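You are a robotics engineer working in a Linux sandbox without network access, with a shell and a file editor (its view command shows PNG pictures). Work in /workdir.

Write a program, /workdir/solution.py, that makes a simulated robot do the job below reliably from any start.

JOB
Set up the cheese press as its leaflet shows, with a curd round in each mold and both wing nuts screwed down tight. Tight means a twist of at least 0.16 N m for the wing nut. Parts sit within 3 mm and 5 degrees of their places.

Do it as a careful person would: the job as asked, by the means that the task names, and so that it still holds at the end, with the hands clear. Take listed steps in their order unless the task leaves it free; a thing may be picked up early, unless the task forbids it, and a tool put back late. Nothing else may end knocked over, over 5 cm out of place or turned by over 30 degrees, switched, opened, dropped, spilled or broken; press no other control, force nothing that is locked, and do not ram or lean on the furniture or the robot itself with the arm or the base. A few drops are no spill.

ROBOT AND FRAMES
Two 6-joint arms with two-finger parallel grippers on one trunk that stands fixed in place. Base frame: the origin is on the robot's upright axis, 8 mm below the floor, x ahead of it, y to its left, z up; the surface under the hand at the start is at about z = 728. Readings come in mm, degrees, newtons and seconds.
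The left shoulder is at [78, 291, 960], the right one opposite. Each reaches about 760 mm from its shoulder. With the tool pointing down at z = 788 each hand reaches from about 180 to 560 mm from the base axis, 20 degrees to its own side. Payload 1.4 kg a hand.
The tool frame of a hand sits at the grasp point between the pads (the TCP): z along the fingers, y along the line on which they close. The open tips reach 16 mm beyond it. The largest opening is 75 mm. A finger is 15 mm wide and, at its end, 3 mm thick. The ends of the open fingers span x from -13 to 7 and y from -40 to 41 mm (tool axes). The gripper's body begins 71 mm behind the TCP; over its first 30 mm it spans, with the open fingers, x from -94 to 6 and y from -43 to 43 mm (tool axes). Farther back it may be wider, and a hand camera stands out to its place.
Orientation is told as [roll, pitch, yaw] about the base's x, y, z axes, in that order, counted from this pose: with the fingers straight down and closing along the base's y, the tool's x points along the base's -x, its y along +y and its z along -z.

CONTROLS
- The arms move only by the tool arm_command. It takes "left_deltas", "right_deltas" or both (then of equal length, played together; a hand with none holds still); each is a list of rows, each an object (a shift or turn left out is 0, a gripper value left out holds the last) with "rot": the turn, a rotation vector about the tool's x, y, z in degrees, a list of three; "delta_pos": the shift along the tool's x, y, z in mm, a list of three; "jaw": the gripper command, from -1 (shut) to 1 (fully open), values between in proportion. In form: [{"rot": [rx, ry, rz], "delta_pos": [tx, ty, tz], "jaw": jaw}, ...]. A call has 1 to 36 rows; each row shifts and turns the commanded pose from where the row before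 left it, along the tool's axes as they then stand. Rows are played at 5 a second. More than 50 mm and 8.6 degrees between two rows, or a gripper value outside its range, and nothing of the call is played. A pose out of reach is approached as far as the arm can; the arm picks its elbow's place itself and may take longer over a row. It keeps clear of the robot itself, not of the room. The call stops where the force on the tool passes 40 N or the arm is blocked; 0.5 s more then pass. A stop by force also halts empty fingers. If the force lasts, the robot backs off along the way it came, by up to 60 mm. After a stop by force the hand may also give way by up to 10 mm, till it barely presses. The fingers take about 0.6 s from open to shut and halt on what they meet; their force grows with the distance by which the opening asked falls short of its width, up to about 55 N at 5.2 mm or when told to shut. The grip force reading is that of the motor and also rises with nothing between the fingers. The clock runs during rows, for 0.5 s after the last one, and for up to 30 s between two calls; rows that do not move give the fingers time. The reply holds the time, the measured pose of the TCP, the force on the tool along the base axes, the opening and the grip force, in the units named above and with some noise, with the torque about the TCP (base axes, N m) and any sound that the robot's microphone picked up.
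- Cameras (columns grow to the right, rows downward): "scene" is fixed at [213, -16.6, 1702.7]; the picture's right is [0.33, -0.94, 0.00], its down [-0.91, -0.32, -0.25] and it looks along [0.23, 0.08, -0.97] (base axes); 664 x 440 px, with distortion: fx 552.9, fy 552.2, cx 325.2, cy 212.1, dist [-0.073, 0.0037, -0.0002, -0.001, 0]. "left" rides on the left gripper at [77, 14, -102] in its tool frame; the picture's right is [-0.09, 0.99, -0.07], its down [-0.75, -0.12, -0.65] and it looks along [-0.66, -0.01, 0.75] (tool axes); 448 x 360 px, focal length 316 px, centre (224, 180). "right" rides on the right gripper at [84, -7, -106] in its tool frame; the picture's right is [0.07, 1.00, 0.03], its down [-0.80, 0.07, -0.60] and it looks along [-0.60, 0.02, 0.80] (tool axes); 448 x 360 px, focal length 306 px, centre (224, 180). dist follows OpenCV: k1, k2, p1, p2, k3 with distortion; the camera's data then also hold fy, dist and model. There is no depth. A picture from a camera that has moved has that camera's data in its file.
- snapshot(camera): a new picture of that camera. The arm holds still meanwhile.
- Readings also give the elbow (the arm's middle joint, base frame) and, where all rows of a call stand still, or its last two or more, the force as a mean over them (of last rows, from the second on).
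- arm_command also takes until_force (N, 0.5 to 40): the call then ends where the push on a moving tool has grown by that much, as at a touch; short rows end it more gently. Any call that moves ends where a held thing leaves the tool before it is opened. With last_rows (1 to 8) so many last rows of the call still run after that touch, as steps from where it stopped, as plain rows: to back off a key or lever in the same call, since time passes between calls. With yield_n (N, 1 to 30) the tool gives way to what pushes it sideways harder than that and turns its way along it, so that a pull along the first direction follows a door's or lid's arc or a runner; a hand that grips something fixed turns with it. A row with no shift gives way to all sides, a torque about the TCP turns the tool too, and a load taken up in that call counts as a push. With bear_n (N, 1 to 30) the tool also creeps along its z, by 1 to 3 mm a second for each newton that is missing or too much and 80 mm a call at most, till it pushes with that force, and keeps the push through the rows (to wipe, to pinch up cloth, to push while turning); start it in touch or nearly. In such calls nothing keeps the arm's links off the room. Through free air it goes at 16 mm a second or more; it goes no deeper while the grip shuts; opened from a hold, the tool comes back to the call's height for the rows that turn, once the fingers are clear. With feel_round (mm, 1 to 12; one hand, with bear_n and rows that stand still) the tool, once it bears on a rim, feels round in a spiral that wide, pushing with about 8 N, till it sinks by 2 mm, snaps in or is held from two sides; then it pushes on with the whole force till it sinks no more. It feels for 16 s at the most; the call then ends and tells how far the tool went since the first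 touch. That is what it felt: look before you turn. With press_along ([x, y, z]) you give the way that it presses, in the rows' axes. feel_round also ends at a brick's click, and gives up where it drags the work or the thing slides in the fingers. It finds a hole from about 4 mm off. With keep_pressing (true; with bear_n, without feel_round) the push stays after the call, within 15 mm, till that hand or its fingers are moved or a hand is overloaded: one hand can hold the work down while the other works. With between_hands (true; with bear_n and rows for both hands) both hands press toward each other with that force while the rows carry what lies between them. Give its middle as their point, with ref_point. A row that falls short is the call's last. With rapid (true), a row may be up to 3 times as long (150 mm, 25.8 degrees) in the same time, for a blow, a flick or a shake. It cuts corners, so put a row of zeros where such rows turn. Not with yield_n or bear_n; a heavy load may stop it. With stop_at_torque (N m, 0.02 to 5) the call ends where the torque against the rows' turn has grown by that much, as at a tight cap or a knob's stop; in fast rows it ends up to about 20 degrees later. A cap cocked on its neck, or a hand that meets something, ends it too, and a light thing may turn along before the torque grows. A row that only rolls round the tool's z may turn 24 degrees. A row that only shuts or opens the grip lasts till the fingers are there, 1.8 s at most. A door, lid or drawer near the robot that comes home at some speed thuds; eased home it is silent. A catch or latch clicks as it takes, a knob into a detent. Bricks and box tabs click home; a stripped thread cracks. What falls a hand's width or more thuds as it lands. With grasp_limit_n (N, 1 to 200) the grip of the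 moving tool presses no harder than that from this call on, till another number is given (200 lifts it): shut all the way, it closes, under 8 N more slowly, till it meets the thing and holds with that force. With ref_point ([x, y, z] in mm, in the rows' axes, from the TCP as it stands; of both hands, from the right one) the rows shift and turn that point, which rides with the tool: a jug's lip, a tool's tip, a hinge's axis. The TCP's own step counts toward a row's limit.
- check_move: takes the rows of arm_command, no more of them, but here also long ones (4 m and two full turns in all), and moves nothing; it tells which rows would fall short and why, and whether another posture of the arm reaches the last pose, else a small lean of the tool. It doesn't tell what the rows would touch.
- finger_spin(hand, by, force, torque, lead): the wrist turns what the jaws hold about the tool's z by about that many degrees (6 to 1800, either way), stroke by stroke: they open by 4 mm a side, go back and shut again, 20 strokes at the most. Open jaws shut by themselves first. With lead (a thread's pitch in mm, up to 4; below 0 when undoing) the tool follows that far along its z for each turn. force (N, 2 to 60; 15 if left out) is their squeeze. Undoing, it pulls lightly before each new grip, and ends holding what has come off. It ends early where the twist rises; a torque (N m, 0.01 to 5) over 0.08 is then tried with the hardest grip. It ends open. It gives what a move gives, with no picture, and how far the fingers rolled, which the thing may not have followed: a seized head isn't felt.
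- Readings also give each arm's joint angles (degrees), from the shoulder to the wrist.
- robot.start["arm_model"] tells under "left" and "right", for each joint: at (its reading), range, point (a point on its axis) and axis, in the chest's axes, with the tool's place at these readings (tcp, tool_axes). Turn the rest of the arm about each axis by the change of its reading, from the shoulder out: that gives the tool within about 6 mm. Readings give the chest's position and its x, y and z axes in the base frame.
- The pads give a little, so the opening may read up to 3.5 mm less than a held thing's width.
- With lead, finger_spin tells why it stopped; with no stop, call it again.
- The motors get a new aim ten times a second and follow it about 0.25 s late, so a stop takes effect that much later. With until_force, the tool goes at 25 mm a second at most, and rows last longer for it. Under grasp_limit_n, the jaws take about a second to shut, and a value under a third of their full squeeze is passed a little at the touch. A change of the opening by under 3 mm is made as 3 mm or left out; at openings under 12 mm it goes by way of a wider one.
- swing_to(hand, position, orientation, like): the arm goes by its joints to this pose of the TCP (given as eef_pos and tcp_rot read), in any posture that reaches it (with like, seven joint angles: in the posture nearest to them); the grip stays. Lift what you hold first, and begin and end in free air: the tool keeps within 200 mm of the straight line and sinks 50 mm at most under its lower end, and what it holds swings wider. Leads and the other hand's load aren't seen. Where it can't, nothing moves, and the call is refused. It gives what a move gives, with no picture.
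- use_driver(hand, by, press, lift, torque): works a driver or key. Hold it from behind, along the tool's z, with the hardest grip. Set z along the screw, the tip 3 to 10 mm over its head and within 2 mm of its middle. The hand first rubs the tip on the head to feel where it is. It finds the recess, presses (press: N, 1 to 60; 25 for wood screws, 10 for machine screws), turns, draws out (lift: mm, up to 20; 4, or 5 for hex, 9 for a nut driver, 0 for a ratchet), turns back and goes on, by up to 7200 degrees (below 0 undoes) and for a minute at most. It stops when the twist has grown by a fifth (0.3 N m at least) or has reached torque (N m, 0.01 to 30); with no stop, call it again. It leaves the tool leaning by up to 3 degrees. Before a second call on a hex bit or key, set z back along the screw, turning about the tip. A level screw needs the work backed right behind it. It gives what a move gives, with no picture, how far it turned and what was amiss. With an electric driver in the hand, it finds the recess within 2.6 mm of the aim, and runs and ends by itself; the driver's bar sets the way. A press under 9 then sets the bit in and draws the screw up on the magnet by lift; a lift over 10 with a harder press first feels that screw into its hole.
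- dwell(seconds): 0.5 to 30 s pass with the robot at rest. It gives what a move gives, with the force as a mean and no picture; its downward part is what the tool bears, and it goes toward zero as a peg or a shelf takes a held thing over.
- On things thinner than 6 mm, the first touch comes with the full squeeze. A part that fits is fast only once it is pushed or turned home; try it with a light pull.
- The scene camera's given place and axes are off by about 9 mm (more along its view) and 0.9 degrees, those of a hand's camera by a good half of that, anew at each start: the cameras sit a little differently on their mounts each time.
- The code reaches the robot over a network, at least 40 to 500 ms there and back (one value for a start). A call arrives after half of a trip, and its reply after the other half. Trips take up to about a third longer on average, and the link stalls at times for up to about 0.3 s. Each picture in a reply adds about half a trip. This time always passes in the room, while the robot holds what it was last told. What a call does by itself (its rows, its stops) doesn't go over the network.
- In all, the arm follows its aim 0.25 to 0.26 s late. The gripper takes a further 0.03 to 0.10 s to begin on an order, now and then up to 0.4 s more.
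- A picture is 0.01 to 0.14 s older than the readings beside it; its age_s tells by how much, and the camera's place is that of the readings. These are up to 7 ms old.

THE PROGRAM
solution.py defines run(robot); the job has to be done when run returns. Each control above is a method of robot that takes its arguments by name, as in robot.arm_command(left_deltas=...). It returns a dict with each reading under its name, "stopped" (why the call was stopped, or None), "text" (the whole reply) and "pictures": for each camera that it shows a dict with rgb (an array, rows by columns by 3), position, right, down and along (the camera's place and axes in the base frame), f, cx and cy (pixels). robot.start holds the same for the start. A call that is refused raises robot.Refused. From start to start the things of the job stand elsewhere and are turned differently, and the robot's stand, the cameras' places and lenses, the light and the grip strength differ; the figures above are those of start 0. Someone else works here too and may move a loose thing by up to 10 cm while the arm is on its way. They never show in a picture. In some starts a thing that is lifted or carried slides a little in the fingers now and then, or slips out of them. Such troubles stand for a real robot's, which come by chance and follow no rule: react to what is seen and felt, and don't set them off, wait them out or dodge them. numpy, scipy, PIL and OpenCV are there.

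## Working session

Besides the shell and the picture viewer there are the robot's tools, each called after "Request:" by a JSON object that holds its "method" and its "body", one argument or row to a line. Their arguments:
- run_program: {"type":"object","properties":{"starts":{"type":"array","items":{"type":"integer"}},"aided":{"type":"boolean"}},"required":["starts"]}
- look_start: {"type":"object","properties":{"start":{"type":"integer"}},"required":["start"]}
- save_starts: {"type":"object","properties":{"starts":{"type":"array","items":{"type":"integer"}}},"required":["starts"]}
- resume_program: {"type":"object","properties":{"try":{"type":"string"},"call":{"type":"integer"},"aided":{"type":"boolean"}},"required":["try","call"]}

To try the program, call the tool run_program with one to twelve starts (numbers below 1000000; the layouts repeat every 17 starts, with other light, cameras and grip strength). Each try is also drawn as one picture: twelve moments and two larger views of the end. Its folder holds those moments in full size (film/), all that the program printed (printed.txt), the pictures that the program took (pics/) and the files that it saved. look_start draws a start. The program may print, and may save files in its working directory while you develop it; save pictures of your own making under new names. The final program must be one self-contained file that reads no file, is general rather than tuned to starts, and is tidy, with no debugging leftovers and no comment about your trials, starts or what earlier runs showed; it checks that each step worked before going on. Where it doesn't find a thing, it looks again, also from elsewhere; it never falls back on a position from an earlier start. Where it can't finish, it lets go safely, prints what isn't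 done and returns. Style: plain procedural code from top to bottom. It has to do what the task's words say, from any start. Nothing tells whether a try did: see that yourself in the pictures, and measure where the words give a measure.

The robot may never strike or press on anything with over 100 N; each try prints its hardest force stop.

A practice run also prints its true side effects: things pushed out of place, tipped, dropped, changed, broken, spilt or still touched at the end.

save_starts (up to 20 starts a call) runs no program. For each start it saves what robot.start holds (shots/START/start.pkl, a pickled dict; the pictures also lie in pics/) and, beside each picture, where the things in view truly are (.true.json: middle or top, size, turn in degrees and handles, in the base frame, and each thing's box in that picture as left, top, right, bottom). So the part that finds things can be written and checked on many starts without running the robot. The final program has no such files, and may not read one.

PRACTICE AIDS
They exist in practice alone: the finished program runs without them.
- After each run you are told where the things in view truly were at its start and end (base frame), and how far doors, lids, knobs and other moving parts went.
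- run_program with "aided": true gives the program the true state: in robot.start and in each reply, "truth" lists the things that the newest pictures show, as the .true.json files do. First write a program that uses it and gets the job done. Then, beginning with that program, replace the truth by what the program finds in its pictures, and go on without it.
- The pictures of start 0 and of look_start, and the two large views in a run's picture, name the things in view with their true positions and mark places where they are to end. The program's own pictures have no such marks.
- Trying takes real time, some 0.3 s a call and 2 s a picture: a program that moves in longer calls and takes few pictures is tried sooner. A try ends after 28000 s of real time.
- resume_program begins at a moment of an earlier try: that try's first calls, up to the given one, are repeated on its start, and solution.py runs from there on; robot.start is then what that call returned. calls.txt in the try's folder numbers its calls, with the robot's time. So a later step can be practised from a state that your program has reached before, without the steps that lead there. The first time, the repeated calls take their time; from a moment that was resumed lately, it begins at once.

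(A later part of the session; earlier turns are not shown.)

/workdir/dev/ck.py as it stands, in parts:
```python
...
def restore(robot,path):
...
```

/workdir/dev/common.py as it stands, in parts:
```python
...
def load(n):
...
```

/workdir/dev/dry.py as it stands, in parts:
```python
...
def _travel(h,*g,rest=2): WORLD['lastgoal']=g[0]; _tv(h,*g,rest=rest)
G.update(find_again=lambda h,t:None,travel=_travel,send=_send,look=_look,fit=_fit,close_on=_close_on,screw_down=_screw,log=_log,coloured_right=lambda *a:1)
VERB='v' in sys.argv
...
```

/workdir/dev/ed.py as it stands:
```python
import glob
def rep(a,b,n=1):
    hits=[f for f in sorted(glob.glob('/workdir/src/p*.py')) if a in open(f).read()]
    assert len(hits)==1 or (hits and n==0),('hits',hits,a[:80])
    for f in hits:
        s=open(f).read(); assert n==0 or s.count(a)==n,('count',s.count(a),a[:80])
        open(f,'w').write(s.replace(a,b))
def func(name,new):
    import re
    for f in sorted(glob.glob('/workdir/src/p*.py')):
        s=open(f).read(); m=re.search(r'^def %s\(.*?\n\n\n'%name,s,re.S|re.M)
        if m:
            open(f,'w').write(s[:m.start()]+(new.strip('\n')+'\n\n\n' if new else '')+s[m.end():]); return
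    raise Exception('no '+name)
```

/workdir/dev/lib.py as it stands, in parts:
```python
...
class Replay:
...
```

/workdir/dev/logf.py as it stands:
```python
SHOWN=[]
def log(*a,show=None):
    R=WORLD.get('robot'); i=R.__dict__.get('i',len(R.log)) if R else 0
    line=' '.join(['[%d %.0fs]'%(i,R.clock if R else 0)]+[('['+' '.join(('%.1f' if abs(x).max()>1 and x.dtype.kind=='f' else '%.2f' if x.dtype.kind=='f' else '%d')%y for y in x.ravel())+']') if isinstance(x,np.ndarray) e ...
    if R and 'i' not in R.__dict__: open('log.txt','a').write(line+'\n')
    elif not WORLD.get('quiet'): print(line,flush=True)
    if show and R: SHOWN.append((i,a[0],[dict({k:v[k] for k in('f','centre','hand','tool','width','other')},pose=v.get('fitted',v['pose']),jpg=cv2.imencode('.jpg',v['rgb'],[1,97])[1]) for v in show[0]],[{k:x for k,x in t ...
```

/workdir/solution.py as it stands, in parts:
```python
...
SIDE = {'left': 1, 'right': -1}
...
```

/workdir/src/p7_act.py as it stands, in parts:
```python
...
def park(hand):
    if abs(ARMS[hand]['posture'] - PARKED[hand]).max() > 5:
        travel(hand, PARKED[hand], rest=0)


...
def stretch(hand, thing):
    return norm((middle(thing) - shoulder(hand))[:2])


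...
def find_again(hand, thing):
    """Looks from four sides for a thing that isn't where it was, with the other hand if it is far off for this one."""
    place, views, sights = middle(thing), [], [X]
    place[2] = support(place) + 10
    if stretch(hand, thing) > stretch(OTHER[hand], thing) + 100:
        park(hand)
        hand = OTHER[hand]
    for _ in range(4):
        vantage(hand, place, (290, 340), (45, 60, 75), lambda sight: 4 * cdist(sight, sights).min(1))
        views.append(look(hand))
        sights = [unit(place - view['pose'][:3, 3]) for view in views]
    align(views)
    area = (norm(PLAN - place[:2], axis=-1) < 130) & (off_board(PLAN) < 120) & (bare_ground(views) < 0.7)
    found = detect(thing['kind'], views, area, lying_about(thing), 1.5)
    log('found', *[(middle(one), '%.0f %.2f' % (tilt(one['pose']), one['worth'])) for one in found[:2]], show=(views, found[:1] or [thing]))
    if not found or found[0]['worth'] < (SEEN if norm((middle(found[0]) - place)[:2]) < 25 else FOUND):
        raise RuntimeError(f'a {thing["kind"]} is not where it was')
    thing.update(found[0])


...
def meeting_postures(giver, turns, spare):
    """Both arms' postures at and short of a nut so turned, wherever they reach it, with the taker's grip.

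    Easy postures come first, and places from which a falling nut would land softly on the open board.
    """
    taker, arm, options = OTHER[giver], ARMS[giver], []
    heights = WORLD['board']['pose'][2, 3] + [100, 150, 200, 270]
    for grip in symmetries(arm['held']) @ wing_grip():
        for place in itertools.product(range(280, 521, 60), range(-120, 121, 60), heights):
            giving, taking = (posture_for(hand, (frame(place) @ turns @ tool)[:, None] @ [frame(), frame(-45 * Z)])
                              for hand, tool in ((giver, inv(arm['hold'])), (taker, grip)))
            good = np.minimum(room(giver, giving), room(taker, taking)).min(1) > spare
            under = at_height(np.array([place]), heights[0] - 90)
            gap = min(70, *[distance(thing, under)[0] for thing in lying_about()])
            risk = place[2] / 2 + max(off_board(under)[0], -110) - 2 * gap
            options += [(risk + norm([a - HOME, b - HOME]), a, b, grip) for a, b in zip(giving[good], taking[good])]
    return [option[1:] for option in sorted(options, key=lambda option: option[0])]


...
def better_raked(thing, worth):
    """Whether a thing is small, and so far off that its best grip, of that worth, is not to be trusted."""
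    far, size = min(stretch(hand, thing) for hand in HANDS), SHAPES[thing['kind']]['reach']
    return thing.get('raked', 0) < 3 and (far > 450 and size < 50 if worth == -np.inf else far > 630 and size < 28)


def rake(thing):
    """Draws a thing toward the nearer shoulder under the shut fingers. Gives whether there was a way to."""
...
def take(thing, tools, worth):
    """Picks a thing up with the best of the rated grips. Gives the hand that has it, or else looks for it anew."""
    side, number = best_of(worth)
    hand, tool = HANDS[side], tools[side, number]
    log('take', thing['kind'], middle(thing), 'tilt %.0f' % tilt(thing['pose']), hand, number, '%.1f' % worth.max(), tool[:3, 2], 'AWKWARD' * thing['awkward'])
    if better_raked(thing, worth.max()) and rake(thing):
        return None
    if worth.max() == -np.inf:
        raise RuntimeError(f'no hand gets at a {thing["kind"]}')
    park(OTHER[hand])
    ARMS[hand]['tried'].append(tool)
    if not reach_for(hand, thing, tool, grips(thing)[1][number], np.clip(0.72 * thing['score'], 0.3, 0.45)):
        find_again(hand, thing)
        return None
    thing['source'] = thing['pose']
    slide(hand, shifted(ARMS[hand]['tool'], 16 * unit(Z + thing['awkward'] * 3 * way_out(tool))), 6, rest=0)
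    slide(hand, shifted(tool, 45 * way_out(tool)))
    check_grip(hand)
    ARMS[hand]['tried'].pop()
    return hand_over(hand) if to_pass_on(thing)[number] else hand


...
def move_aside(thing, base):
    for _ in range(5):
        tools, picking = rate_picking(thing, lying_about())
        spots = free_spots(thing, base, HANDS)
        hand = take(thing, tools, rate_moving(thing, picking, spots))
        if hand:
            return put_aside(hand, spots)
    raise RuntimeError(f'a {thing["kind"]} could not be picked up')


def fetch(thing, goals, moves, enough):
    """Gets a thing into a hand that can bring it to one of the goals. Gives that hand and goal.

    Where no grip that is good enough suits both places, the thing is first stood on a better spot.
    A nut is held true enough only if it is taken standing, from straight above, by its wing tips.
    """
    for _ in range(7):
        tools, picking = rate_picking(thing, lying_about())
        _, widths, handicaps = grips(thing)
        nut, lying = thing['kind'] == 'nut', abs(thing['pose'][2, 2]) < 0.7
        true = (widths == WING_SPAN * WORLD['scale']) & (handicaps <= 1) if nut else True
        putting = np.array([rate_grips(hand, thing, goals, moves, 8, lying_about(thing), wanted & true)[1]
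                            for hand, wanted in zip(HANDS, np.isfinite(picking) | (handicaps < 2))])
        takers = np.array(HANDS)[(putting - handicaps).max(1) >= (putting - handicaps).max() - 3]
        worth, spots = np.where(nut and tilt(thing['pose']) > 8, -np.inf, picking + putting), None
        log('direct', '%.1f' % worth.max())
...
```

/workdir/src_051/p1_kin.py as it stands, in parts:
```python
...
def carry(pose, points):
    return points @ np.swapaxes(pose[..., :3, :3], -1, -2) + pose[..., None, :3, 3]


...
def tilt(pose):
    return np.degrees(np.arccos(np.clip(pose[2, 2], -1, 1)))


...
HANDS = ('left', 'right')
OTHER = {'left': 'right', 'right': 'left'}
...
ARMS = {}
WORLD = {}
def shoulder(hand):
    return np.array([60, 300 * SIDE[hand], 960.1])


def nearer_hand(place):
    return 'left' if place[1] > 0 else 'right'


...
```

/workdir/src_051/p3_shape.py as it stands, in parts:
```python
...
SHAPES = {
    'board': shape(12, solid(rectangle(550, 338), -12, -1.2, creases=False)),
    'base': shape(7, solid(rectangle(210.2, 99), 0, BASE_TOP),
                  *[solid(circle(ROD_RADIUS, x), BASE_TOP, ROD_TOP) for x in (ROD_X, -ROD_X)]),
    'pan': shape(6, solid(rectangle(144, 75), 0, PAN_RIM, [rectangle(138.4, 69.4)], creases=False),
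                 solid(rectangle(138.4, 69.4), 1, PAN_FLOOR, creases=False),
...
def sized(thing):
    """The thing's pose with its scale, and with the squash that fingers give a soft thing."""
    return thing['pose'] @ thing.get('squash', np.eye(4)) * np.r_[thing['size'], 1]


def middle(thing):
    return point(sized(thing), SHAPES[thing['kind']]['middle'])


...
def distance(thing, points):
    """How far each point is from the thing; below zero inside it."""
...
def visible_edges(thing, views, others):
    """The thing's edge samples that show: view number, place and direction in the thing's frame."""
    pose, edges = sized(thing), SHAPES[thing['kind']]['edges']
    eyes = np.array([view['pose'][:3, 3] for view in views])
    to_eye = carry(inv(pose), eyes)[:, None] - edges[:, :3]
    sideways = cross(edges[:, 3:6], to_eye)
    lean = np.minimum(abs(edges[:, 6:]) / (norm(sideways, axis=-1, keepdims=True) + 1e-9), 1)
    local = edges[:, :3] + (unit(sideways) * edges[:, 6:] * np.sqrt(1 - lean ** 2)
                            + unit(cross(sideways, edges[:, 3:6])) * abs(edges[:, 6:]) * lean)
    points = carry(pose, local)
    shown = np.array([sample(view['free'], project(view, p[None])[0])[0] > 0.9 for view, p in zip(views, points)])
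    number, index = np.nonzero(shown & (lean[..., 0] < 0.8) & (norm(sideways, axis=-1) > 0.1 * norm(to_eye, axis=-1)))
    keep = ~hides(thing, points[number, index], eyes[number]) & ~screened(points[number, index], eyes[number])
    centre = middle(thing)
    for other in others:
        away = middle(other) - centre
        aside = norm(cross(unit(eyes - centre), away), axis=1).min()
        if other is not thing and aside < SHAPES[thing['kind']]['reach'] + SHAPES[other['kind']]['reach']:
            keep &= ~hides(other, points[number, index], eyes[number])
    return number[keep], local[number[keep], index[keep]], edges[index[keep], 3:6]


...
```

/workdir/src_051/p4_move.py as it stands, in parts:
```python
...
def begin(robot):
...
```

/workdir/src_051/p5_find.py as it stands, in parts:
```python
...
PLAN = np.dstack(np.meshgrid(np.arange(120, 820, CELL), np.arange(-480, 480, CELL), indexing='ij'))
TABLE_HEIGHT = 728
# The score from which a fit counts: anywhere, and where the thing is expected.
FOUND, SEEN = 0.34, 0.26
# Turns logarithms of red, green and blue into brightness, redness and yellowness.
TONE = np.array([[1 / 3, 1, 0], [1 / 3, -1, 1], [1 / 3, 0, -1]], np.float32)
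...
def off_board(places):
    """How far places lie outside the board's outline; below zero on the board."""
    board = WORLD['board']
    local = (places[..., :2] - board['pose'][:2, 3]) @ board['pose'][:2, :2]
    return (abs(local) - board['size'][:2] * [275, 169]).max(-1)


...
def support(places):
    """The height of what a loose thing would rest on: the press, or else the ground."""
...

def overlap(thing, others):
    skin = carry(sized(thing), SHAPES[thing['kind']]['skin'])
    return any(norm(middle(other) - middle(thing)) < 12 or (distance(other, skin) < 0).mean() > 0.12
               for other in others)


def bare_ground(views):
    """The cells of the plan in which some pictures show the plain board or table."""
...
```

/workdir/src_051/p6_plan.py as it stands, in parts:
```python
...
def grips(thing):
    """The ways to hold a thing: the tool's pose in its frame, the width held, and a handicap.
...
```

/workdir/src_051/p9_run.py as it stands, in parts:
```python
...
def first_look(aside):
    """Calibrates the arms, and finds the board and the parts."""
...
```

```bash
cd /workdir/dev; grep -n -A3 "^def shoulder\|^def nearer_hand" ../src/p1_kin.py; cat > e57.py <<'EOF'
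from ed import *
func('overlap','''
def overlap(thing, others):
    """Whether a thing takes the room of another one; a nut's wing may pass for part of a second nut."""
    skin = carry(sized(thing), SHAPES[thing['kind']]['skin'])
    return any(norm(middle(other) - middle(thing)) < (26 if thing['kind'] == other['kind'] == 'nut' else 12)
               or (distance(other, skin) < 0).mean() > 0.12 for other in others)
''')
rep("""    for other in others:
        likely[likely] =""","""    likely &= np.any([norm(PLAN - shoulder(hand)[:2], axis=-1) < FARTHEST for hand in HANDS], 0)
    for other in others:
        likely[likely] =""")
rep("""TABLE_HEIGHT = 728
""","""TABLE_HEIGHT = 728
# How far from a shoulder the fingertips still get to the table.
FARTHEST = 705
""")
rep("""    if stretch(hand, thing) > stretch(OTHER[hand], thing) + 100:
        park(hand)
        hand = OTHER[hand]
""","""    if stretch(hand, thing) > stretch(OTHER[hand], thing) + 100:
        hand = OTHER[hand]
    park(OTHER[hand])
""")
rep("""    thing.update(found[0])
""","""    thing.update(found[0], studied=True)
""")
rep("""    if better_raked(thing, worth.max()) and rake(thing):
        return None
""","""    far_off = better_raked(thing, worth.max())
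    if (far_off or thing['awkward']) and 'studied' not in thing:
        find_again(nearer_hand(middle(thing)), thing)
        return None
    if far_off and rake(thing):
        return None
""")
rep('''    """Picks a thing up with the best of the rated grips. Gives the hand that has it, or else looks for it anew."""
''','''    """Picks a thing up with the best of the rated grips. Gives the hand that has it, or else looks for it anew.

    A thing that is hard to get at is first looked at from all sides, and one that is far off is drawn nearer.
    """
''')
rep("""    for _ in range(7):
        tools, picking""","""    for _ in range(9):
        tools, picking""")
rep("""    for _ in range(5):
        tools, picking""","""    for _ in range(7):
        tools, picking""")
EOF
python e57.py; sed -i "s/find_again=lambda h,t:None/find_again=lambda h,t:t.update(studied=True)/" dry.py
cat > t96.py <<'EOF'
from lib import *
import json
rows=[]
for n in range(102,119):
    WORLD.clear(); WORLD['level']=np.eye(4); restore(None,f'/workdir/dev/cache/p{n}.pkl')
    d=sorted([(int(min(stretch(h,t) for h in HANDS)),t['kind']) for t in WORLD['things']])[-2:]
    print(n%17,d,end='; ')
EOF
python t96.py; cat t83.py | head -40
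```

```text
90:def shoulder(hand):
91-    return np.array([60, 300 * SIDE[hand], 960.1])
92-
93-
94:def nearer_hand(place):
95-    return 'left' if place[1] > 0 else 'right'
96-
97-
0 [(515, 'mold'), (532, 'follower')]; 1 [(619, 'base'), (650, 'mold')]; 2 [(617, 'base'), (647, 'mold')]; 3 [(503, 'mold'), (514, 'base')]; 4 [(638, 'mold'), (647, 'follower')]; 5 [(602, 'mold'), (637, 'base')]; 6 [(558, 'base'), (622, 'curd')]; 7 [(619, 'base'), (703, 'curd')]; 8 [(542, 'mold'), (546, 'base')]; 9 [(589, 'base'), (666, 'nut')]; 10 [(619, 'mold'), (640, 'base')]; 11 [(632, 'mold'), (640, 'base')]; 12 [(566, 'base'), (578, 'mold')]; 13 [(515, 'mold'), (566, 'base')]; 14 [(614, 'mold'), (641, 'base')]; 15 [(540, 'mold'), (611, 'mold')]; 16 [(601, 'mold'), (604, 'follower')]; from lib import *
import json,warnings; warnings.simplefilter('ignore')
D='/workdir/runs/046_start220/pics/'
class Rb: start=pickle.load(open('/workdir/shots/220/start.pkl','rb'))
def views(a,b):
    out=[]
    for f in sorted(glob.glob(D+'*.json'),key=lambda f:int(f.split('/')[-1].split('_')[0])):
        n,h=f.split('/')[-1][:-5].split('_')
        if a<=int(n)<=b:
            p=json.load(open(f)); p['rgb']=cv2.imread(f[:-4]+'png')[...,::-1].copy()
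            q=inverse(h,camera_pose(p)@inv(ARMS[h]['mount']))
            ARMS[OTHER[h]]['tool']=forward(OTHER[h],PARKED[OTHER[h]])
            out.append(make_view(h,p,q,np.zeros(6),75.)); out[-1]['n']=int(n)
    return out
if __name__=='__main__':
    begin(Rb); del WORLD['robot']; WORLD.update(scale=1.,doubt=.03)
    for a in ARMS.values(): a['cast']=np.zeros(3)
    V=views(1,64); calibrate(V)
    for v in V: prepare_view(v)
    find_board(V); take_stock(V)
    for t in WORLD['things']: print(t['kind'],middle(t),'%.0f %.2f'%(tilt(t['pose']),t['worth']))
    V=views(418,465); align(V); WORLD['things']=[]; take_stock(V)
    b=WORLD['base']=WORLD['things'][0]; print(middle(b),b['score'])
    b['pose'] = b['pose'] @ frame(rotation=turn(Z * 180 * (b['pose'][1, 0] < 0)))
    WORLD['things']=[b,dict(new_thing('pan',on_press(0,27)),rides=b,place=('pan',0))]
    pickle.dump((ARMS,WORLD),open('cache/u220.pkl','wb'))
```

```bash
cd /workdir/dev; cat > e58.py <<'EOF'
from ed import *
rep("FARTHEST = 705","FARTHEST = 735")
rep("    thing.update(found[0], studied=True)\n","    thing.update(found[0])\n")
rep("""    place[2] = support(place) + 10
""","""    place[2], thing['studied'] = support(place) + 10, True
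""")
rep("""    if (far_off or thing['awkward']) and 'studied' not in thing:
        find_again(nearer_hand(middle(thing)), thing)
""","""    if (far_off or worth.max() == -np.inf) and 'studied' not in thing:
        with contextlib.suppress(RuntimeError):
            find_again(nearer_hand(middle(thing)), thing)
""")
rep("A thing that is hard to get at is first","A thing that is out of easy reach is first")
rep("looked at from all sides, and one that is far off is drawn nearer.","looked at from all sides, and drawn nearer if it is far off.")
EOF
python e58.py
cat > t97.py <<'EOF'
from lib import *
import warnings; warnings.simplefilter('ignore')
for r in sys.argv[1:]:
    R=Replay(r,60); WORLD.clear(); ARMS.clear(); begin(R); t0=time.time()
    try: first_look(0)
    except End: print('needs look round')
    print(r,[(middle(t).round().astype(int).tolist(),int(tilt(t['pose'])),'%.2f'%t['worth']) for t in WORLD['things'] if t['kind']=='nut'],len(WORLD['things']),'%.0fs'%(time.time()-t0))
EOF
python t97.py 051_start247 051_start264 051_start230 051_start227; timeout 300 python dry.py 111 109 | cut -c1-130 | grep -v spots
```

```text
051_start247 [([663, 9, 727], 93, '0.43'), ([358, -332, 728], 88, '0.39')] 15 86s
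051_start264 [([662, 11, 728], 90, '0.46'), ([357, -331, 728], 89, '0.46')] 15 77s
051_start230 [([357, -332, 726], 88, '0.43'), ([662, 11, 725], 96, '0.40')] 15 79s
051_start227 [([450, 23, 739], 92, '0.53'), ([313, -282, 741], 0, '0.47')] 15 69s
111
   nut [ 355.79 -330.54  729.52] tilt 88 right 73 -5.2 [-0.05 -0.03 -1.  ] 
   meeting [276.46 117.11 884.91] [ 0.35  0.61 -0.71] [-0.35 -0.61 -0.71] [35.94 44.   10.34 34.46] 10
   nut [528.   120.   732.26] tilt 0 left 10 -4.1 [ 0.  0. -1.] 
   nut [660.34  10.07 730.63] tilt 89 right 485 -26.0 [ 0.73  0.1  -0.68] AWKWARD
   nut [660.34  10.07 730.63] tilt 89 right 485 -26.0 [ 0.73  0.1  -0.68] AWKWARD
   nut [602.71  37.9  730.63] tilt 89 right 19 -26.2 [ 0.67  0.17 -0.72] 
   nut [ 468.   -240.    732.26] tilt 0 right 10 -3.9 [ 0.  0. -1.] 
   cpu 41 s, motion 1511 s, undone 0
109
   curd [724.62  68.04 743.22] tilt 86 left 999 -27.1 [ 0.73 -0.24 -0.64] AWKWARD
   nut [ 400.86 -271.75  743.44] tilt 4 right 6 -16.5 [ 0.19  0.2  -0.96] 
   nut [336.   168.   742.88] tilt 0 left 10 -4.2 [ 0.  0. -1.] 
   nut [375.76 213.52 741.64] tilt 88 left 51 -5.3 [ 0.08 -0.05 -1.  ] 
   meeting [277.3    3.47 895.63] [ 0.28 -0.65 -0.7 ] [-0.35  0.61 -0.71] [44.  44.   6.5 35.2] 10
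   nut [ 384.   -228.    742.88] tilt 0 right 10 -4.1 [ 0.  0. -1.] 
   cpu 51 s, motion 1463 s, undone 0
```

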